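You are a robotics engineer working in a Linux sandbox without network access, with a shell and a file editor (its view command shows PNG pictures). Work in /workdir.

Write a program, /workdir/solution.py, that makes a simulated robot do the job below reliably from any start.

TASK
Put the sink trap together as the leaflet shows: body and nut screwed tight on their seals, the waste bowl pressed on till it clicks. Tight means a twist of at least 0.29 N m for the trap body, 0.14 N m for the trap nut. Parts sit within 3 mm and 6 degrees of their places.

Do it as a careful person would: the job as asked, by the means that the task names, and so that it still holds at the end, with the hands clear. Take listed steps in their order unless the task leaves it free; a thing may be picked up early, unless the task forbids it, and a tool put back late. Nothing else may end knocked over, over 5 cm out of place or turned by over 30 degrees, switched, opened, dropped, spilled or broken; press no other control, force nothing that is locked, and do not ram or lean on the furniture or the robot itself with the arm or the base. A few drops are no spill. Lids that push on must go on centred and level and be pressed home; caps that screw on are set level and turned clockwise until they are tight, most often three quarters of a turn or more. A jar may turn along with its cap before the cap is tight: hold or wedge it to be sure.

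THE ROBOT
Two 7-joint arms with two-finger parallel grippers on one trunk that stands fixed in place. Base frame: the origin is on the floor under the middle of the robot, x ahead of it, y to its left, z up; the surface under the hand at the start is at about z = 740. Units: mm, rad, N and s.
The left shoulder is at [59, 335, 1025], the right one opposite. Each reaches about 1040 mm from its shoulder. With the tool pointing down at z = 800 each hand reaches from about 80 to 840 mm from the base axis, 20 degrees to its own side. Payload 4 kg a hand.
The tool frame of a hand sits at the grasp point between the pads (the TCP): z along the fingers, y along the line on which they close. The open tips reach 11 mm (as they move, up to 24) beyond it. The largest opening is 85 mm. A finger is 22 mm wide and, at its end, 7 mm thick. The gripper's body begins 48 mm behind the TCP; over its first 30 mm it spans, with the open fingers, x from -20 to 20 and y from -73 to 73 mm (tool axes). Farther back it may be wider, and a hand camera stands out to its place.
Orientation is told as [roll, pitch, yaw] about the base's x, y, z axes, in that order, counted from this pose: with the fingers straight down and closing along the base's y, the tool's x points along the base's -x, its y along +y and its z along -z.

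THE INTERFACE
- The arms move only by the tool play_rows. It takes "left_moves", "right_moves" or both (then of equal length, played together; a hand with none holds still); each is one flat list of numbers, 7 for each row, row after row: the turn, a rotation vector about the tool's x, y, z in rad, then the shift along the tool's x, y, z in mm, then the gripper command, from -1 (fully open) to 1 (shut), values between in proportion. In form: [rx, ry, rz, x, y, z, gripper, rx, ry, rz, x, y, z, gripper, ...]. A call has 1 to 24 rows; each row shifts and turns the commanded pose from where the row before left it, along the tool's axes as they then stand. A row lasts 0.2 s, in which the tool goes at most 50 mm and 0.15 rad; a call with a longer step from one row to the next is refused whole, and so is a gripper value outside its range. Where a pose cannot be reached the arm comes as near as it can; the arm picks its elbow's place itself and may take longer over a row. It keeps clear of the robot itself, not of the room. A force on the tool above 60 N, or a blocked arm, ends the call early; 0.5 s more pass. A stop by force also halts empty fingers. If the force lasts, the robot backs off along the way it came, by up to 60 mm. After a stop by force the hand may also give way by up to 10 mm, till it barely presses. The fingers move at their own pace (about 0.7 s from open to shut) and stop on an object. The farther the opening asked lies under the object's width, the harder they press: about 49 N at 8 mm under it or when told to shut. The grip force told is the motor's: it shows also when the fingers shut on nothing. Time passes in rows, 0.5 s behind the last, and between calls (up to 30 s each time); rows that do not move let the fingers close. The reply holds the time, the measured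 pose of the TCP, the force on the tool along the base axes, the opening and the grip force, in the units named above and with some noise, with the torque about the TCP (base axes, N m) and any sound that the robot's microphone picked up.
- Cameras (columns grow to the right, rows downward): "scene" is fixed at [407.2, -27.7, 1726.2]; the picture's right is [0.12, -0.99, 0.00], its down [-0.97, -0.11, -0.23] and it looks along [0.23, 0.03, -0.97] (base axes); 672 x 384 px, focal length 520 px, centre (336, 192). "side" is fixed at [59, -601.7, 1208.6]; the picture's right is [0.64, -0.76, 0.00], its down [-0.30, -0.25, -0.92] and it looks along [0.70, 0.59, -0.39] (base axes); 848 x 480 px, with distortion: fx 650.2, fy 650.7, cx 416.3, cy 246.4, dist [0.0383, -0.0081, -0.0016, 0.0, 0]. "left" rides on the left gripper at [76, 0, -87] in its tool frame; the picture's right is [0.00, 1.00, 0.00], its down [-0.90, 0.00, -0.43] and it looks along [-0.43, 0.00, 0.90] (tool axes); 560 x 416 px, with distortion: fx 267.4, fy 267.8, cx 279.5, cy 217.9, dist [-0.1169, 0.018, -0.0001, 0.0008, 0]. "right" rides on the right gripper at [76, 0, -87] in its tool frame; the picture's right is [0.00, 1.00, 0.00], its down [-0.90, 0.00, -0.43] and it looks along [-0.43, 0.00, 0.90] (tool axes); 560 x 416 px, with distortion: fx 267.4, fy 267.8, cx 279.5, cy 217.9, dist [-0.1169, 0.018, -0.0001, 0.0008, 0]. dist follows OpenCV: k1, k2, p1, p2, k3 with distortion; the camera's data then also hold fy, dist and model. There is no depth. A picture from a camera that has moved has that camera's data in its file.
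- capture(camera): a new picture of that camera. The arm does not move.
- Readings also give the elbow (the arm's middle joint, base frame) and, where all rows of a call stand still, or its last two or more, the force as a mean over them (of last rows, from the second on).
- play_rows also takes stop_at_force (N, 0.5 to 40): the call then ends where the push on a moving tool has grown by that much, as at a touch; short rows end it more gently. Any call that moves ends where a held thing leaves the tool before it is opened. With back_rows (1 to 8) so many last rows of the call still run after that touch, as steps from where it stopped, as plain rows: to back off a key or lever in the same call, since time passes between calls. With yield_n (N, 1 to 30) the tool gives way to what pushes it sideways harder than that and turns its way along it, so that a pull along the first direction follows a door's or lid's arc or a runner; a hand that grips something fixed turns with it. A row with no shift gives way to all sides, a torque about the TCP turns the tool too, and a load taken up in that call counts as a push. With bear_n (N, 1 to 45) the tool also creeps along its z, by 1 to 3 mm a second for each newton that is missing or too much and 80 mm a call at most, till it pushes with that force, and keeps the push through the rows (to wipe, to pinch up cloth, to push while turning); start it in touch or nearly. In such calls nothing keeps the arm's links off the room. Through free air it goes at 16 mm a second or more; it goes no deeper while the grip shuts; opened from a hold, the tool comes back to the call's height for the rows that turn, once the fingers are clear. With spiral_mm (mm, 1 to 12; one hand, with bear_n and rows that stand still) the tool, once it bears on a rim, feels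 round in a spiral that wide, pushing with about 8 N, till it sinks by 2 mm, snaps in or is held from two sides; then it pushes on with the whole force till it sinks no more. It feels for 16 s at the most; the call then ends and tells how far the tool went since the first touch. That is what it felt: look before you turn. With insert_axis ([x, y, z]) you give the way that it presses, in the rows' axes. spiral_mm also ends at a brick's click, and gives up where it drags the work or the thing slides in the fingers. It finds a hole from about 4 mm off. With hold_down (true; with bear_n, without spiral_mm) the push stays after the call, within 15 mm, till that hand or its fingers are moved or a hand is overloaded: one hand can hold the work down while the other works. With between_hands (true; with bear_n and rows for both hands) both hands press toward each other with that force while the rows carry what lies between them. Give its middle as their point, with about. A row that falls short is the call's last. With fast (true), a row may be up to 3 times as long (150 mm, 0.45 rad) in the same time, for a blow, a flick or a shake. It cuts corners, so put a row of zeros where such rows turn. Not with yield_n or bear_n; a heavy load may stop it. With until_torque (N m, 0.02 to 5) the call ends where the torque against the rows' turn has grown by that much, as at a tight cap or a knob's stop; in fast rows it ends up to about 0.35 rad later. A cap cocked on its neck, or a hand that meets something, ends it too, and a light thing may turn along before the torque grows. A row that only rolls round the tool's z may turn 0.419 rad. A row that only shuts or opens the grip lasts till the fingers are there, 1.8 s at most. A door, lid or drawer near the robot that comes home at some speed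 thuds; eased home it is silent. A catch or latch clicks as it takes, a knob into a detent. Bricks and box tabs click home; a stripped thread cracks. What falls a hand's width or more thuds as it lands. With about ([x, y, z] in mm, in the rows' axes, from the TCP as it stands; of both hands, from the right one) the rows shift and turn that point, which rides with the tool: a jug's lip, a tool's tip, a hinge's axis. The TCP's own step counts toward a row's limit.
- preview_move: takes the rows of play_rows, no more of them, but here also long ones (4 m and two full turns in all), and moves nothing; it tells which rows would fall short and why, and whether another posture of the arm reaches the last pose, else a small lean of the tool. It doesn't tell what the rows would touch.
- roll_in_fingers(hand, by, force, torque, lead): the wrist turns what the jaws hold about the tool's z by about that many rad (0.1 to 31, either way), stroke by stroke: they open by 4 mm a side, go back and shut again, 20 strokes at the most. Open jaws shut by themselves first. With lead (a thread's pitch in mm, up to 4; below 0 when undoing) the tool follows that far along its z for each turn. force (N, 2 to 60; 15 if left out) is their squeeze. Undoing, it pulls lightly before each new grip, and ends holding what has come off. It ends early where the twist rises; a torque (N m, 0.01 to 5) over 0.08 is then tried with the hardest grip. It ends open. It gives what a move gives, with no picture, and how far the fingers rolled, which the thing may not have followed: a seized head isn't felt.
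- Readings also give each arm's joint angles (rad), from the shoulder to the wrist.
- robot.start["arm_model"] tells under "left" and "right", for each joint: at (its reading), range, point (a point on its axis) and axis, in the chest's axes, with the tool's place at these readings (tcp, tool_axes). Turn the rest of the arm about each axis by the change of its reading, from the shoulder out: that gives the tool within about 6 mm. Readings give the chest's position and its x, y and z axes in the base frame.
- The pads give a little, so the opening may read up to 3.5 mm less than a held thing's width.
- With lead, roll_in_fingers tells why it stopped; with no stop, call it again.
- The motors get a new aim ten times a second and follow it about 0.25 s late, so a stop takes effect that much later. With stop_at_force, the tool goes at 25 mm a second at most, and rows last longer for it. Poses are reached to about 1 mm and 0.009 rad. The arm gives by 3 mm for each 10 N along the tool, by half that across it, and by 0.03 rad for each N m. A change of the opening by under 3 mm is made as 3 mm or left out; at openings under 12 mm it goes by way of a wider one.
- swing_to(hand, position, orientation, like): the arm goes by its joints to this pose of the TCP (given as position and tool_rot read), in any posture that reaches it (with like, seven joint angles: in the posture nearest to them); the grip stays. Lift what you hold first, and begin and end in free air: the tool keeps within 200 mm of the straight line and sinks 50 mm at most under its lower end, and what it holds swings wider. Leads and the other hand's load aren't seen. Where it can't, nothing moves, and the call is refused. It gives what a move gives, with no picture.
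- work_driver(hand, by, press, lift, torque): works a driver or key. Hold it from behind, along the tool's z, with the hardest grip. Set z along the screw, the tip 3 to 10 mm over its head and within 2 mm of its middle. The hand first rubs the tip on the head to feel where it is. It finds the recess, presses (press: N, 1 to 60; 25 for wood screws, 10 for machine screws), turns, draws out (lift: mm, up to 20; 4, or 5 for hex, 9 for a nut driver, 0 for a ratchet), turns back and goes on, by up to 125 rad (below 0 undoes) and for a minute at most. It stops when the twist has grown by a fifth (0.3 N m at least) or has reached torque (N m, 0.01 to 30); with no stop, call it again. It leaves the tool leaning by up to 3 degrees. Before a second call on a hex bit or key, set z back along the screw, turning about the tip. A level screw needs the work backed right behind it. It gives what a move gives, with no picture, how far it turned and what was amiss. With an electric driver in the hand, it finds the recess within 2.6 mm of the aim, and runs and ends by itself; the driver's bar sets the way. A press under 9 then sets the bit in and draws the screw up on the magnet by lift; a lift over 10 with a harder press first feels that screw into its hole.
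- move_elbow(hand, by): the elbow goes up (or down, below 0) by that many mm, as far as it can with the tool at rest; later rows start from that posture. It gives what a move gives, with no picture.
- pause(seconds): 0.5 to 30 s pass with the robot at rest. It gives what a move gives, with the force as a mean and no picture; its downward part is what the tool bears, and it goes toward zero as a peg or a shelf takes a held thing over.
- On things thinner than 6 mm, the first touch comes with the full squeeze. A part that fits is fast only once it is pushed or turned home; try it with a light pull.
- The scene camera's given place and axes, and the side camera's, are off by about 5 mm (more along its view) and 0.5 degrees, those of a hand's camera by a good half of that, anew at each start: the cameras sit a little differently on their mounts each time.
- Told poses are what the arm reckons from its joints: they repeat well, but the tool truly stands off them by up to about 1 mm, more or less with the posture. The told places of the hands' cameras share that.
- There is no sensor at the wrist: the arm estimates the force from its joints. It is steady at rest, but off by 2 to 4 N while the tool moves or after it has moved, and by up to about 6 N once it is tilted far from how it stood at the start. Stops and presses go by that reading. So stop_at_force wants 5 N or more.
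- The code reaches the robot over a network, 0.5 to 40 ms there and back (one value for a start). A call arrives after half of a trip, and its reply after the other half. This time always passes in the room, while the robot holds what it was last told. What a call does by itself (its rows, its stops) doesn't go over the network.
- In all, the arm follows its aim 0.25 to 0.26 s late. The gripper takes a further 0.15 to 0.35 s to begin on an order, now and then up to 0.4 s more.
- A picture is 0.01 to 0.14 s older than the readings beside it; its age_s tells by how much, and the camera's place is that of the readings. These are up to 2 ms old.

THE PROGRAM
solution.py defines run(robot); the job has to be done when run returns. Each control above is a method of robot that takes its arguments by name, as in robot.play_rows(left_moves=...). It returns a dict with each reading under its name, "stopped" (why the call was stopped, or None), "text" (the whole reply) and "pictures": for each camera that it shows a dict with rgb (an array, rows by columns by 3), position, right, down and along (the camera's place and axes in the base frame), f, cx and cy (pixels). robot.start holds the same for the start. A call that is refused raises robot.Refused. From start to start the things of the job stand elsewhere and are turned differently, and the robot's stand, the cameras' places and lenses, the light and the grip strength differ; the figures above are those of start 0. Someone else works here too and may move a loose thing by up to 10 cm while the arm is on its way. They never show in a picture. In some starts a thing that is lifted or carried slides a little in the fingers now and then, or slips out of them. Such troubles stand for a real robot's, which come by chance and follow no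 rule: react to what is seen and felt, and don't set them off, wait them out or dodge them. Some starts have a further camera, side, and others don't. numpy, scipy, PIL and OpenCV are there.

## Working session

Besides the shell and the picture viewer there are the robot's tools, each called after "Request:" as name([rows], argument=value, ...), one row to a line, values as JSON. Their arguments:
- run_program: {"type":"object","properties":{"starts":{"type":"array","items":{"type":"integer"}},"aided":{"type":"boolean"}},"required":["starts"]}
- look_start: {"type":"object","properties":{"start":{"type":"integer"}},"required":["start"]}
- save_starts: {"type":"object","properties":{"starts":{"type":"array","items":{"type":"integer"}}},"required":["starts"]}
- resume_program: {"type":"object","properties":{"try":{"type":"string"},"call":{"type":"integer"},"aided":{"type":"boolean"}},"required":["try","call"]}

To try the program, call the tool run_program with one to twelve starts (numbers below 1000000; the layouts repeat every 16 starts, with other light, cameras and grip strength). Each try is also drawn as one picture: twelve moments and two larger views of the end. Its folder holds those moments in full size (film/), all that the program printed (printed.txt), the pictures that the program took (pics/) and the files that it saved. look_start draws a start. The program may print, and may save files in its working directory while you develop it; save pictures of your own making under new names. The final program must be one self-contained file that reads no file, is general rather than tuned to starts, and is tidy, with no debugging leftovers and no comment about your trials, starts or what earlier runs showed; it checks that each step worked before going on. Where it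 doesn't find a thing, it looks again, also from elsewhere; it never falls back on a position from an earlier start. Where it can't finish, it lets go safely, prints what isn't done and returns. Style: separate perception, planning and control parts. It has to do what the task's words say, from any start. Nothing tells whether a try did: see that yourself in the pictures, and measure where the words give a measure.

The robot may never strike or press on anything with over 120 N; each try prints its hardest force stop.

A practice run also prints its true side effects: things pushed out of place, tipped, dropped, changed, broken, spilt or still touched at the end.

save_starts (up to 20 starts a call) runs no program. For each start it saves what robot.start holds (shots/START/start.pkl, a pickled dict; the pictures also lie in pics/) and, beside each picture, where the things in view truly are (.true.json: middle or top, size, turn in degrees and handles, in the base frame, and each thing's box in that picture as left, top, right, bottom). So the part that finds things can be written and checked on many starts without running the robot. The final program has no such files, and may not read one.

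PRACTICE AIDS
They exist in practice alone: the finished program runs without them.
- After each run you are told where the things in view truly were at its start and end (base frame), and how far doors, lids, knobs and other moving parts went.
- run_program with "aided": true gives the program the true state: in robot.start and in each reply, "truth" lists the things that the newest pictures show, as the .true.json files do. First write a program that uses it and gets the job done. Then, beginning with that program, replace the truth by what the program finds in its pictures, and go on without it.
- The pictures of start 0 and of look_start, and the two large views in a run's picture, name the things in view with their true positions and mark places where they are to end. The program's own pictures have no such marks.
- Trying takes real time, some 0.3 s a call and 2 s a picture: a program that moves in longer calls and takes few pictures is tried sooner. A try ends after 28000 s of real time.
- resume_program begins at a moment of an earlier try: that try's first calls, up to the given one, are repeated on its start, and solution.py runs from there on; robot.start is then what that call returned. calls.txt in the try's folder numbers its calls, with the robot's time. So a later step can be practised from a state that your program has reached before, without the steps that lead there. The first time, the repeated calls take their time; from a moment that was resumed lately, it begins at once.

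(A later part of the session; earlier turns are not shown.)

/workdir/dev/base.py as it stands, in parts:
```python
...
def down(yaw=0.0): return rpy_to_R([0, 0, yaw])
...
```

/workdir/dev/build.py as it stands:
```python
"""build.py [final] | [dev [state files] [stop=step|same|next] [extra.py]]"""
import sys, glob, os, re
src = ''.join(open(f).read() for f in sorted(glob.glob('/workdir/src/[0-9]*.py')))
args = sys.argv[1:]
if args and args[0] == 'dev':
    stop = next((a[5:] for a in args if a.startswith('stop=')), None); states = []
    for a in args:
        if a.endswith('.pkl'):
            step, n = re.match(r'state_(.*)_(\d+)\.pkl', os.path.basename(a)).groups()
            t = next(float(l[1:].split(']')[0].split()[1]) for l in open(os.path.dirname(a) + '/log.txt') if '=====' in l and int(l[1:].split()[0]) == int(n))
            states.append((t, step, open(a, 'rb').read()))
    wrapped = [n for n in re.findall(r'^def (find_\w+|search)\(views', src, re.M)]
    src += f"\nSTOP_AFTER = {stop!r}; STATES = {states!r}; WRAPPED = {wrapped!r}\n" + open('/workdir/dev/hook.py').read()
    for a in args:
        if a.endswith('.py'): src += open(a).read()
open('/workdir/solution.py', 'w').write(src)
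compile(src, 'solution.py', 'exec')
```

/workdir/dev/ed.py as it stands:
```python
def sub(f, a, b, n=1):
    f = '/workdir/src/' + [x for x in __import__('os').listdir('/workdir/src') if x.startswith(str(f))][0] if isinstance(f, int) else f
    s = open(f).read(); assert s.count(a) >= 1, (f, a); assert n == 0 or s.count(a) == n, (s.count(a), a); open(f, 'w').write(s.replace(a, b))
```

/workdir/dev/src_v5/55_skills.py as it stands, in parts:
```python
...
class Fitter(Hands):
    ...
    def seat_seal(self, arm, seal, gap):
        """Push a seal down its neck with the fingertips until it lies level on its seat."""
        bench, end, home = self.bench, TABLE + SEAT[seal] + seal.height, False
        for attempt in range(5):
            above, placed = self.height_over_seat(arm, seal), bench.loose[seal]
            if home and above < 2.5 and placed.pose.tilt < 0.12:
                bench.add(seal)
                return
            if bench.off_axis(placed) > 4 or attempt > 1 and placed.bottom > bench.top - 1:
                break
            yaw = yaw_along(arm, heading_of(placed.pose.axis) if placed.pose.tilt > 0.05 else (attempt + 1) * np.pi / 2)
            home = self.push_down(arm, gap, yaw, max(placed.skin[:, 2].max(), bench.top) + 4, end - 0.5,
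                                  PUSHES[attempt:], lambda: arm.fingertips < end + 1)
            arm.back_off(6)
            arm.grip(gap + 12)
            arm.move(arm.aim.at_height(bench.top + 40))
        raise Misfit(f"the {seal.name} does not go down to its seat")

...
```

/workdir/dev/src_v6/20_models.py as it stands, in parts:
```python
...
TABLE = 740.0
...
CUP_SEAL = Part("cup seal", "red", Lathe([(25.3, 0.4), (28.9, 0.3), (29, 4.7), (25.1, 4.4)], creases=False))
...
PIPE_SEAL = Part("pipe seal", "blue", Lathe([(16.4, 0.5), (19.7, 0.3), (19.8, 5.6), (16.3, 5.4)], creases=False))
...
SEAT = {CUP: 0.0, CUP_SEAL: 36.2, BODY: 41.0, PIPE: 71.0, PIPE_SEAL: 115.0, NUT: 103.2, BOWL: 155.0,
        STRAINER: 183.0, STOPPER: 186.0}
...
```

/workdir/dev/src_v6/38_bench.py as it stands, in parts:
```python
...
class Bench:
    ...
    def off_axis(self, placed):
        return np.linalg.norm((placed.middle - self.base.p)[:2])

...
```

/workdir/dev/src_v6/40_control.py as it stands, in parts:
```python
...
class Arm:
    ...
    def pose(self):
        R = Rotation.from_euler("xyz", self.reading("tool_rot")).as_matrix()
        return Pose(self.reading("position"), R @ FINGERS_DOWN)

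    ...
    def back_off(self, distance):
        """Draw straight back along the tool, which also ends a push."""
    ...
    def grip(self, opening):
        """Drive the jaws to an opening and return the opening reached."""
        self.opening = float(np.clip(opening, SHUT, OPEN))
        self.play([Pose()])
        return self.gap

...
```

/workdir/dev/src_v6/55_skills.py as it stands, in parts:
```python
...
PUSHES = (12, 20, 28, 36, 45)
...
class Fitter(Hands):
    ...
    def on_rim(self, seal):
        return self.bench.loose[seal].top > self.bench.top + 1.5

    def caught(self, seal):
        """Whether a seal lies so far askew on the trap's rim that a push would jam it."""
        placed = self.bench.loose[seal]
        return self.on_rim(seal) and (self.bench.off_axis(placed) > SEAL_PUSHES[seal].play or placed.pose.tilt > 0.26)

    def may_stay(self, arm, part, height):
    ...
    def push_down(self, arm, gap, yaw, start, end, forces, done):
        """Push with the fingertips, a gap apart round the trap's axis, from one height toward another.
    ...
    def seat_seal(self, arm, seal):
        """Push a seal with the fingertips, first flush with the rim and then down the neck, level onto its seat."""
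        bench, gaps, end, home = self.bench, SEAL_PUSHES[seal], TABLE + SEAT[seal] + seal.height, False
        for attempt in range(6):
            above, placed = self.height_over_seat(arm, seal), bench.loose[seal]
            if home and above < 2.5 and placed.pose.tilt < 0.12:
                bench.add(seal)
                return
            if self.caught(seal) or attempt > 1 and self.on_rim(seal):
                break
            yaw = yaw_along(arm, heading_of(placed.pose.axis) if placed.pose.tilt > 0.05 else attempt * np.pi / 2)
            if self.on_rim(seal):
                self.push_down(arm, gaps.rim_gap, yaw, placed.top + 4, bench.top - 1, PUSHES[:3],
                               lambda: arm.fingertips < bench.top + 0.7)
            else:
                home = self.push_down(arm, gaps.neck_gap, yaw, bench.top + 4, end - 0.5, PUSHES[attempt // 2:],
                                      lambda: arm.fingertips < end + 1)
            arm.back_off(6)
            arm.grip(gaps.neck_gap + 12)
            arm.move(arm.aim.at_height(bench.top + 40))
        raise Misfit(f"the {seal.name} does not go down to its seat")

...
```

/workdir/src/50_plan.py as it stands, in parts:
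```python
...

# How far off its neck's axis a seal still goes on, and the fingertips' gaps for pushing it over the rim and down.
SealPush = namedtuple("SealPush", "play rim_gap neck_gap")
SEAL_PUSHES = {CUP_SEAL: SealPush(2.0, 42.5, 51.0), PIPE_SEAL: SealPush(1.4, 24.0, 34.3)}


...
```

```bash
cd /workdir && python3 - <<'EOF'
exec(open('/workdir/dev/ed.py').read())
sub(50, '''# How far off its neck's axis a seal still goes on, and the fingertips' gaps for pushing it over the rim and down.
SealPush = namedtuple("SealPush", "play rim_gap neck_gap")
SEAL_PUSHES = {CUP_SEAL: SealPush(2.0, 42.5, 51.0), PIPE_SEAL: SealPush(1.4, 24.0, 34.3)}
''', '''# How far off its neck's axis and how tilted a seal still goes on, and the fingertips' gap for pushing it down.
SealPush = namedtuple("SealPush", "play tilt gap")
SEAL_PUSHES = {CUP_SEAL: SealPush(4.0, 0.6, 51.0), PIPE_SEAL: SealPush(1.4, 0.26, 34.3)}
PIPE_RIM_GAP = 24.0
''')
sub(55, '''        placed = self.bench.loose[seal]
        return self.on_rim(seal) and (self.bench.off_axis(placed) > SEAL_PUSHES[seal].play or placed.pose.tilt > 0.26)
''', '''        placed, limits = self.bench.loose[seal], SEAL_PUSHES[seal]
        return self.on_rim(seal) and (self.bench.off_axis(placed) > limits.play or placed.pose.tilt > limits.tilt)
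''')
sub(55, '''        """Push a seal with the fingertips, first flush with the rim and then down the neck, level onto its seat."""
        bench, gaps, end, home = self.bench, SEAL_PUSHES[seal], TABLE + SEAT[seal] + seal.height, False
''', '''        """Push a seal down its neck with the fingertips until it lies level on its seat.

        The tight pipe seal is first pressed flush with the rim, which keeps it from tipping.
        """
        bench, gap, end, home = self.bench, SEAL_PUSHES[seal].gap, TABLE + SEAT[seal] + seal.height, False
''')
sub(55, '''            if self.on_rim(seal):
                self.push_down(arm, gaps.rim_gap, yaw, placed.top + 4, bench.top - 1, PUSHES[:3],
                               lambda: arm.fingertips < bench.top + 0.7)
            else:
                home = self.push_down(arm, gaps.neck_gap, yaw, bench.top + 4, end - 0.5, PUSHES[attempt // 2:],
                                      lambda: arm.fingertips < end + 1)
            arm.back_off(6)
            arm.grip(gaps.neck_gap + 12)
''', '''            start = max(placed.top, bench.top) + 4
            if seal is PIPE_SEAL and self.on_rim(seal):
                self.push_down(arm, PIPE_RIM_GAP, yaw, start, bench.top - 1, PUSHES[:3],
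                               lambda: arm.fingertips < bench.top + 0.7)
            else:
                home = self.push_down(arm, gap, yaw, start, end - 0.5, PUSHES[attempt // 2:],
                                      lambda: arm.fingertips < end + 1)
            arm.back_off(6)
            arm.grip(gap + 12)
''')
EOF
python3 dev/build.py && python3 dev/lint.py
for s in 104 105 107 101 109 110; do echo "=== $s"; sed -n '/===== fit_body/,$p' runs/079_start$s/log.txt | grep -E "^@  (held|rider|lowered)|TROUBLE|spiral|=====" | grep -v "rider trap body" | cut -c1-150; done | head -230
```

```text
unused __matmul__
2223 lines
[] []
=== 104
[137  231.7] ===== fit_body
@  held trap body [-0.98, 0.51, 13.98] tilt 0.1 tips 72.92 gap 38.9
@  held trap body [0.65, 0.35, 5.32] tilt 0.3 tips 64.22 gap 38.9
@  held trap body [-0.09, -0.12, 4.55] tilt 0.2 tips 63.62 gap 38.9
@  lowered pos [421.3, -0.7, 871.7] tips 54.92 F [-0.9, 1.0, 4.5] gap 38.9
[234  391.2] ===== tighten_body
[267  435.9] ===== turn_spout_away
[285  461.1] ===== fit_pipe
@  held dip pipe [-0.81, 1.02, 13.24] tilt 0.2 tips 81.78 gap 32.1
@  held dip pipe [0.22, 0.81, 4.87] tilt 0.2 tips 73.08 gap 32.1
@  held dip pipe [-0.21, -0.18, 3.51] tilt 0.2 tips 71.48 gap 32.1
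@  lowered pos [420.7, -0.4, 903.1] tips 24.98 F [-0.2, 0.8, 2.7] gap 32.1
@  rider dip pipe [0.13, -0.2, 7.08] tilt 0.2 to -133 above 0.9 true [421.0, -1.0, 861.0] 0
[314  494.1] ===== fit_pipe_seal
[325  509.9] TROUBLE the jaws did not shut on the pipe seal as they should
[329  514.8] ===== fit_pipe_seal
@  held pipe seal [-2.12, 1.09, 13.95] tilt 0.5 tips 16.34 gap 6.8
@  held pipe seal [-0.04, 0.03, 1.62] tilt 0.6 tips 4.34 gap 6.8
@  lowered pos [420.9, 15.9, 936.0] tips 0.74 F [-0.7, 0.0, 3.5] gap 6.8
@  rider pipe seal [0.13, -0.29, 0.02] tilt 0.8 to 25 above 53.0 true [421.0, 0.0, 911.0] 1
@  rider pipe seal [0.41, 0.19, -3.75] tilt 1.2 to -82 above 49.3 true [421.0, 0.0, 908.0] 0
@  rider pipe seal [0.26, -0.15, -53.92] tilt 2.1 to 104 above -0.9 true [421.0, 0.0, 858.0] 0
[386  587.7] ===== fit_nut
@  held trap nut [-0.41, 1.29, 13.68] tilt 0.3 tips 20.45 gap 49.7
@  held trap nut [-0.17, 0.29, 5.07] tilt 0.3 tips 11.75 gap 49.7
@  lowered pos [422.1, 1.3, 878.2] tips -53.75 F [-0.9, -3.0, 9.2] gap 49.7
@  rider trap nut [0.05, -0.21, -49.56] tilt 0.8 to 177 above 7.1 true [421.0, 1.0, 862.0] 0
@  rider trap nut [0.01, -0.2, -57.16] tilt 0.3 to 128 above -0.5 true [422.0, 1.0, 854.0] 0
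[452  780.8] ===== fit_bowl
@  held waste bowl [-0.67, -1.12, 13.75] tilt 0.2 tips 39.31 gap 57.5
@  held waste bowl [0.07, -0.07, 4.75] tilt 0.3 tips 30.21 gap 57.5
@  lowered pos [421.9, 1.0, 941.2] tips 10.81 F [1.1, -0.8, 6.6] gap 57.5
@  rider waste bowl [0.14, 0.22, 6.42] tilt 0.2 to -176 above 1.5 true [422.0, 1.0, 917.0] 0
@  rider waste bowl [0.01, 0.12, 5.2] tilt 0.3 to 128 above 0.2 true [422.0, 1.0, 916.0] 0
[492  835.7] ===== fit_strainer
@  held waste strainer [1.44, -0.28, 13.9] tilt 0.5 tips 23.13 gap 58.9
@  held waste strainer [-0.55, 0.29, 5.47] tilt 0.8 tips 14.03 gap 58.9
@  lowered pos [421.4, 2.9, 951.8] tips -4.27 F [0.2, -1.5, 9.1] gap 58.9
@  rider waste strainer [0.29, -0.06, -5.94] tilt 0.5 to -172 above -0.7 true [421.0, 2.0, 932.0] 0
[521  876.1] ===== fit_stopper
@  held waste stopper [-0.86, -1.27, 14.36] tilt 0.4 tips 30.12 gap 14.0
@  held waste stopper [-0.21, 0.1, 4.1] tilt 0.1 tips 20.02 gap 14.0
@  lowered pos [422.3, 3.2, 966.6] tips 2.12 F [-0.3, -2.4, 20.7] gap 14.0
@  rider waste stopper [-0.16, 0.06, 3.68] tilt 0.2 to 97 above 1.9 true [422.0, 2.0, 942.0] 0
[557  926.1] ===== stand_clear
=== 105
[116  198.4] ===== fit_body
@  held trap body [0.04, 0.14, 14.58] tilt 0.3 tips 72.41 gap 38.0
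@  held trap body [-0.11, 0.11, 3.83] tilt 0.2 tips 61.51 gap 38.0
@  lowered pos [415.8, -0.3, 870.7] tips 53.81 F [-0.4, 2.4, 5.2] gap 38.0
[210  361.8] ===== tighten_body
[244  409.7] ===== turn_spout_away
[262  435.8] ===== fit_pipe
@  held dip pipe [-1.37, 0.05, 15.09] tilt 0.2 tips 82.62 gap 31.5
@  held dip pipe [-0.4, 0.01, 2.73] tilt 0.4 tips 71.12 gap 31.5
@  lowered pos [420.5, -0.8, 903.4] tips 25.22 F [0.9, 1.8, 4.4] gap 31.5
@  rider dip pipe [-0.33, 0.06, 6.8] tilt 0.3 to 157 above 0.6 true [419.0, 0.0, 861.0] 0
[289  469.1] ===== fit_pipe_seal
@  held pipe seal [-0.13, -0.23, 12.59] tilt 1.4 tips 14.94 gap 6.8
@  held pipe seal [0.23, -0.36, 0.87] tilt 0.8 tips 3.95 gap 6.8
@  held pipe seal [-0.11, 0.25, 2.45] tilt 0.6 tips 5.45 gap 6.8
@  lowered pos [420.4, 15.3, 936.4] tips 1.15 F [0.0, 2.5, 0.9] gap 6.8
@  rider pipe seal [0.0, 0.48, 1.08] tilt 0.3 to -124 above 54.1 true [419.0, 1.0, 913.0] 1
@  rider pipe seal [0.08, 0.28, -3.54] tilt 1.1 to -140 above 49.4 true [420.0, 0.0, 908.0] 0
@  rider pipe seal [0.06, -0.77, -54.08] tilt 2.1 to 119 above -0.9 true [421.0, -2.0, 858.0] 0
[354  548.8] ===== fit_nut
@  held trap nut [-1.32, 0.24, 14.37] tilt 0.4 tips 19.87 gap 49.8
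@  held trap nut [0.45, 0.29, 4.19] tilt 0.2 tips 10.27 gap 49.8
@  lowered pos [422.2, -0.5, 877.8] tips -54.13 F [3.6, 0.0, 2.8] gap 49.8
@  rider trap nut [-0.03, -0.23, -49.75] tilt 0.6 to 179 above 6.9 true [420.0, 0.0, 862.0] 0
@  rider trap nut [-0.15, -0.33, -57.24] tilt 0.4 to 167 above -0.6 true [420.0, 1.0, 854.0] 0
[407  727.5] ===== fit_bowl
@  held waste bowl [-0.87, 0.26, 14.12] tilt 0.6 tips 38.99 gap 57.4
@  held waste bowl [1.16, 0.31, 3.73] tilt 0.3 tips 28.69 gap 57.4
@  held waste bowl [-0.06, 0.08, 4.96] tilt 0.4 tips 30.19 gap 57.4
@  lowered pos [420.8, 1.0, 941.2] tips 10.79 F [0.1, 1.0, 7.2] gap 57.4
@  rider waste bowl [-0.4, 0.37, 6.7] tilt 0.7 to -108 above 1.6 true [420.0, 1.0, 917.0] 0
@  rider waste bowl [-0.26, 0.17, 5.19] tilt 0.2 to -162 above 0.1 true [420.0, 1.0, 916.0] 0
[449  783.7] ===== fit_strainer
@  held waste strainer [0.01, 0.85, 14.48] tilt 0.7 tips 23.03 gap 58.5
@  held waste strainer [0.29, 0.02, 4.89] tilt 0.3 tips 13.33 gap 58.5
@  lowered pos [421.1, 2.5, 952.0] tips -4.17 F [-0.4, 2.0, 7.7] gap 58.5
@  rider waste strainer [0.53, 0.07, -4.96] tilt 1.3 to 79 above 0.2 true [421.0, 2.0, 932.0] 0
[477  824.0] ===== fit_stopper
@  held waste stopper [-1.69, 0.32, 13.96] tilt 0.2 tips 29.62 gap 13.7
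@  held waste stopper [-0.35, 0.3, 5.61] tilt 0.3 tips 20.92 gap 13.7
@  lowered pos [421.6, 3.1, 966.2] tips 1.72 F [-1.4, -2.7, 20.0] gap 13.7
@  rider waste stopper [0.12, -0.13, 7.44] tilt 0.5 to -139 above 5.5 true [420.0, 3.0, 942.0] 0
[512  875.1] ===== stand_clear
=== 107
[166  284.8] ===== fit_body
@  held trap body [1.88, 0.53, 14.0] tilt 0.3 tips 72.67 gap 38.5
@  held trap body [0.73, -0.34, 3.67] tilt 0.3 tips 62.07 gap 38.5
@  held trap body [-0.08, -0.36, 4.1] tilt 0.3 tips 62.87 gap 38.5
@  lowered pos [419.4, -0.0, 871.9] tips 55.07 F [-0.1, -0.1, 4.7] gap 38.5
[297  503.7] ===== tighten_body
[336  557.0] ===== turn_spout_away
[354  583.1] ===== fit_pipe
@  held dip pipe [0.0, -0.47, 15.03] tilt 0.3 tips 83.02 gap 31.5
@  held dip pipe [0.53, -0.35, 4.98] tilt 0.3 tips 73.32 gap 31.5
@  lowered pos [420.9, -0.2, 902.5] tips 24.32 F [0.1, 0.4, 5.4] gap 31.5
@  rider dip pipe [0.19, 0.06, 6.45] tilt 0.1 to 118 above 0.4 true [422.0, 0.0, 861.0] 0
[380  617.7] ===== fit_pipe_seal
@  held pipe seal [-0.93, -0.56, 14.58] tilt 0.7 tips 16.53 gap 7.2
@  held pipe seal [0.32, -0.47, 1.06] tilt 0.5 tips 3.33 gap 7.2
@  held pipe seal [0.55, 0.06, 1.93] tilt 0.6 tips 5.03 gap 7.2
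@  held pipe seal [-0.39, -0.19, 2.31] tilt 0.8 tips 5.63 gap 7.2
@  lowered pos [421.1, 15.1, 936.3] tips 1.03 F [0.0, -0.4, 0.5] gap 7.2
@  rider pipe seal [-0.62, -0.59, 0.61] tilt 0.7 to 29 above 53.7 true [422.0, -1.0, 912.0] 1
@  rider pipe seal [-0.31, 0.07, -3.69] tilt 0.6 to -93 above 49.4 true [422.0, -1.0, 908.0] 0
@  rider pipe seal [0.2, -0.55, -54.51] tilt 3.0 to 110 above -1.3 true [422.0, -1.0, 858.0] 0
[444  692.9] ===== fit_nut
@  held trap nut [-0.21, 0.42, 14.12] tilt 0.1 tips 20.42 gap 49.5
@  held trap nut [0.18, -0.06, 4.99] tilt 0.1 tips 10.92 gap 49.5
@  lowered pos [422.5, -0.5, 877.9] tips -54.08 F [0.0, 1.0, 4.4] gap 49.5
@  rider trap nut [0.11, -0.3, -49.58] tilt 0.6 to 180 above 7.0 true [421.0, 0.0, 862.0] 0
@  rider trap nut [0.1, -0.4, -57.28] tilt 0.2 to 118 above -0.7 true [423.0, 0.0, 854.0] 0
[499  875.6] ===== fit_bowl
[508  892.0] TROUBLE the waste bowl is no longer where it was
[511  895.9] ===== fit_bowl
@  held waste bowl [-0.09, 0.98, 12.59] tilt 0.4 tips 37.64 gap 57.2
@  held waste bowl [-0.38, -0.14, 4.32] tilt 0.1 tips 29.85 gap 57.2
@  lowered pos [423.7, 0.5, 941.5] tips 11.04 F [0.7, -2.9, 7.5] gap 57.2
@  rider waste bowl [-0.2, 0.18, 6.44] tilt 0.5 to -125 above 1.4 true [423.0, 0.0, 917.0] 0
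@  rider waste bowl [-0.02, 0.3, 5.12] tilt 0.5 to -115 above 0.0 true [423.0, 0.0, 916.0] 0
[554  966.8] ===== fit_strainer
@  held waste strainer [-0.69, -0.78, 15.85] tilt 0.3 tips 24.13 gap 58.5
@  held waste strainer [-0.17, -0.18, 3.69] tilt 0.4 tips 11.93 gap 58.5
@  lowered pos [423.5, 1.2, 951.4] tips -4.77 F [0.6, -0.7, 10.2] gap 58.5
@  rider waste strainer [0.57, -0.15, -5.12] tilt 1.0 to 94 above 0.1 true [424.0, 0.0, 932.0] 0
[583 1008.6] ===== fit_stopper
@  held waste stopper [-0.81, -1.17, 14.88] tilt 0.4 tips 32.22 gap 14.0
@  held waste stopper [-0.81, -0.29, 4.05] tilt 0.3 tips 21.12 gap 14.0
@  held waste stopper [0.22, 0.01, 3.88] tilt 0.3 tips 20.72 gap 14.0
@  lowered pos [424.7, 1.7, 969.6] tips 5.12 F [-0.8, -0.9, 18.2] gap 14.0
@  rider waste stopper [0.18, 0.38, 7.07] tilt 0.3 to -174 above 5.1 true [424.0, 1.0, 944.0] 1
[626 1065.4] ===== stand_clear
=== 101
[ 95  158.0] ===== fit_body
@  held trap body [-0.35, -0.29, 13.5] tilt 0.2 tips 72.06 gap 38.4
@  held trap body [-0.27, -0.35, 3.79] tilt 0.2 tips 62.26 gap 38.4
@  lowered pos [420.4, 0.0, 871.3] tips 54.46 F [0.0, 0.3, 5.5] gap 38.4
[197  335.1] ===== tighten_body
[242  394.6] ===== turn_spout_away
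[260  420.6] ===== fit_pipe
@  held dip pipe [0.13, 0.5, 13.38] tilt 0.6 tips 82.82 gap 31.5
@  held dip pipe [-0.19, 0.37, 3.31] tilt 0.0 tips 72.82 gap 31.5
@  lowered pos [418.8, 0.9, 903.7] tips 25.52 F [-0.4, -0.1, 2.0] gap 31.5
@  rider dip pipe [0.32, -0.04, 7.45] tilt 0.6 to 46 above 1.1 true [419.0, 1.0, 861.0] 0
[287  454.0] ===== fit_pipe_seal
@  held pipe seal [-0.97, -0.66, 14.27] tilt 1.3 tips 16.74 gap 6.9
@  held pipe seal [0.05, 0.13, 2.8] tilt 0.9 tips 4.74 gap 6.9
@  lowered pos [420.1, 16.4, 936.2] tips 0.93 F [-0.4, 0.0, 2.4] gap 7.2
@  rider pipe seal [0.35, -0.21, 1.14] tilt 0.4 to -97 above 54.1 true [419.0, 1.0, 912.0] 0
@  rider pipe seal [0.58, 0.03, -3.2] tilt 0.4 to 171 above 49.8 true [420.0, 1.0, 908.0] 1
@  rider pipe seal [0.49, -0.15, -53.41] tilt 0.8 to 111 above -0.5 true [420.0, 0.0, 858.0] 0
[340  524.7] ===== fit_nut
@  held trap nut [1.94, 0.78, 15.29] tilt 0.2 tips 20.82 gap 49.5
@  held trap nut [0.27, 0.0, 3.52] tilt 0.4 tips 9.02 gap 49.5
@  lowered pos [418.4, -0.5, 876.8] tips -55.18 F [1.0, -0.9, 0.6] gap 49.5
@  rider trap nut [0.27, 0.36, -50.76] tilt 0.4 to 129 above 6.1 true [420.0, 0.0, 862.0] 0
@  rider trap nut [0.01, 0.15, -58.76] tilt 0.2 to 39 above -1.9 true [419.0, 1.0, 854.0] 0
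[393  701.8] ===== fit_bowl
@  held waste bowl [0.85, -0.01, 13.92] tilt 0.5 tips 39.03 gap 57.6
@  held waste bowl [-0.08, 0.56, 4.72] tilt 0.2 tips 29.73 gap 57.6
@  lowered pos [418.2, 1.1, 941.1] tips 10.73 F [0.7, -1.9, 5.4] gap 57.6
@  rider waste bowl [-0.2, 0.37, 5.42] tilt 0.1 to 50 above 0.2 true [419.0, 1.0, 917.0] 0
@  rider waste bowl [-0.05, -0.15, 5.36] tilt 0.4 to -114 above 0.4 true [419.0, 1.0, 916.0] 0
[434  756.7] ===== fit_strainer
@  held waste strainer [-2.0, -1.03, 14.31] tilt 0.5 tips 23.6 gap 58.8
@  held waste strainer [-0.48, -1.01, 5.05] tilt 0.3 tips 13.9 gap 58.8
@  held waste strainer [1.23, 1.0, 3.76] tilt 0.4 tips 12.6 gap 58.8
@  held waste strainer [-1.21, -0.83, 4.98] tilt 0.1 tips 14.2 gap 58.8
@  held waste strainer [0.89, 1.11, 5.25] tilt 0.2 tips 14.0 gap 58.8
@  held waste strainer [-0.36, -0.03, 4.65] tilt 0.1 tips 13.3 gap 58.8
@  lowered pos [418.9, 1.3, 951.6] tips -4.5 F [-0.7, -2.8, 9.8] gap 58.8
@  rider waste strainer [0.17, 0.13, -5.4] tilt 0.9 to -82 above -0.0 true [419.0, 1.0, 932.0] 0
[481  811.6] ===== fit_stopper
[495  832.5] TROUBLE the waste stopper slipped out of the fingers
[499  837.3] ===== fit_stopper
@  held waste stopper [-2.22, -0.43, 14.2] tilt 0.3 tips 29.21 gap 13.5
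@  held waste stopper [0.15, -0.58, 3.82] tilt 0.3 tips 18.81 gap 13.5
@  lowered pos [420.2, 1.4, 965.7] tips 1.21 F [-1.0, -3.4, 17.2] gap 13.5
@  rider waste stopper [0.09, 0.08, 1.71] tilt 0.1 to -98 above -0.1 true [420.0, 2.0, 942.0] 0
[536  899.1] ===== stand_clear
=== 109
[103  172.5] ===== fit_body
[110  182.0] TROUBLE the trap body is no longer where it was
[113  185.7] ===== fit_body
@  held trap body [-0.03, 0.5, 15.18] tilt 0.1 tips 73.89 gap 38.7
@  held trap body [0.08, -0.24, 5.0] tilt 0.2 tips 63.99 gap 38.7
@  lowered pos [420.1, -6.5, 871.7] tips 54.89 F [0.0, 0.7, 2.5] gap 38.7
[217  392.5] ===== tighten_body
[253  444.7] ===== turn_spout_away
[271  470.0] ===== fit_pipe
@  held dip pipe [0.66, 0.39, 13.95] tilt 0.3 tips 82.76 gap 31.9
@  held dip pipe [-0.42, 0.29, 3.94] tilt 0.4 tips 72.86 gap 31.9
@  lowered pos [418.6, -1.1, 902.7] tips 24.56 F [-0.4, 1.5, 5.2] gap 31.9
@  rider dip pipe [-0.29, -0.16, 7.09] tilt 0.4 to 172 above 0.8 true [419.0, 0.0, 861.0] 0
[296  502.7] ===== fit_pipe_seal
@  held pipe seal [0.73, -0.62, 13.91] tilt 1.3 tips 16.13 gap 7.3
@  held pipe seal [0.28, 0.48, 1.76] tilt 1.2 tips 5.24 gap 7.3
@  held pipe seal [0.02, 0.39, 3.55] tilt 0.4 tips 6.03 gap 7.3
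@  lowered pos [419.5, 16.0, 936.4] tips 1.13 F [0.9, -0.6, 0.7] gap 7.3
@  rider pipe seal [0.42, 0.24, 0.99] tilt 0.2 to 60 above 54.1 true [420.0, 0.0, 913.0] 1
@  rider pipe seal [0.24, 0.26, -3.76] tilt 0.9 to -118 above 49.3 true [420.0, -1.0, 908.0] 1
@  rider pipe seal [0.11, -0.58, -54.19] tilt 2.0 to 101 above -1.0 true [421.0, -1.0, 858.0] 0
[350  573.1] ===== fit_nut
@  held trap nut [-1.12, 0.39, 13.21] tilt 0.5 tips 19.49 gap 49.9
@  held trap nut [-0.09, -0.14, 3.05] tilt 0.3 tips 9.39 gap 49.9
@  lowered pos [420.5, -1.3, 878.1] tips -53.81 F [1.1, 0.5, 3.3] gap 49.9
@  rider trap nut [0.13, -0.21, -49.52] tilt 0.6 to -155 above 7.1 true [421.0, -2.0, 862.0] 0
@  rider trap nut [-0.07, -0.25, -56.98] tilt 0.4 to 95 above -0.5 true [421.0, -2.0, 854.0] 0
[403  750.7] ===== fit_bowl
@  held waste bowl [-0.72, 0.18, 16.2] tilt 0.5 tips 42.43 gap 57.6
@  held waste bowl [-0.11, 0.11, 3.52] tilt 0.3 tips 29.73 gap 57.6
@  lowered pos [422.2, -1.6, 942.2] tips 11.83 F [0.8, -0.9, 7.2] gap 57.6
@  rider waste bowl [0.11, 0.46, 6.74] tilt 0.3 to 132 above 1.6 true [421.0, -2.0, 917.0] 0
@  rider waste bowl [0.09, 0.31, 5.48] tilt 0.2 to 164 above 0.4 true [422.0, -2.0, 916.0] 0
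[442  808.0] ===== fit_strainer
@  held waste strainer [0.48, -0.32, 13.74] tilt 0.6 tips 23.48 gap 58.7
@  held waste strainer [-0.59, 0.23, 4.56] tilt 0.8 tips 13.18 gap 58.7
@  lowered pos [421.9, -1.3, 952.2] tips -3.92 F [0.0, -1.9, 10.0] gap 58.7
@  rider waste strainer [0.48, 0.01, -5.72] tilt 0.2 to -111 above -0.6 true [421.0, -2.0, 932.0] 0
[470  848.9] ===== fit_stopper
@  held waste stopper [-0.5, -0.0, 14.45] tilt 0.2 tips 31.02 gap 14.1
@  held waste stopper [-0.36, -0.27, 4.36] tilt 0.2 tips 20.72 gap 14.1
@  lowered pos [421.4, -0.8, 967.4] tips 2.92 F [-0.3, -1.5, 19.7] gap 14.1
@  rider waste stopper [0.01, -0.14, 4.75] tilt 0.5 to 67 above 2.8 true [421.0, -1.0, 942.0] 0
```

```bash
cd /workdir && python3 dev/build.py && cp solution.py dev/final_b.py && rm -rf dev/src_v6 && cp -r src dev/src_v6 && grep -n -i -E "DEV\.|pickle|open\(|truth" solution.py
```

```text
(no output)
```

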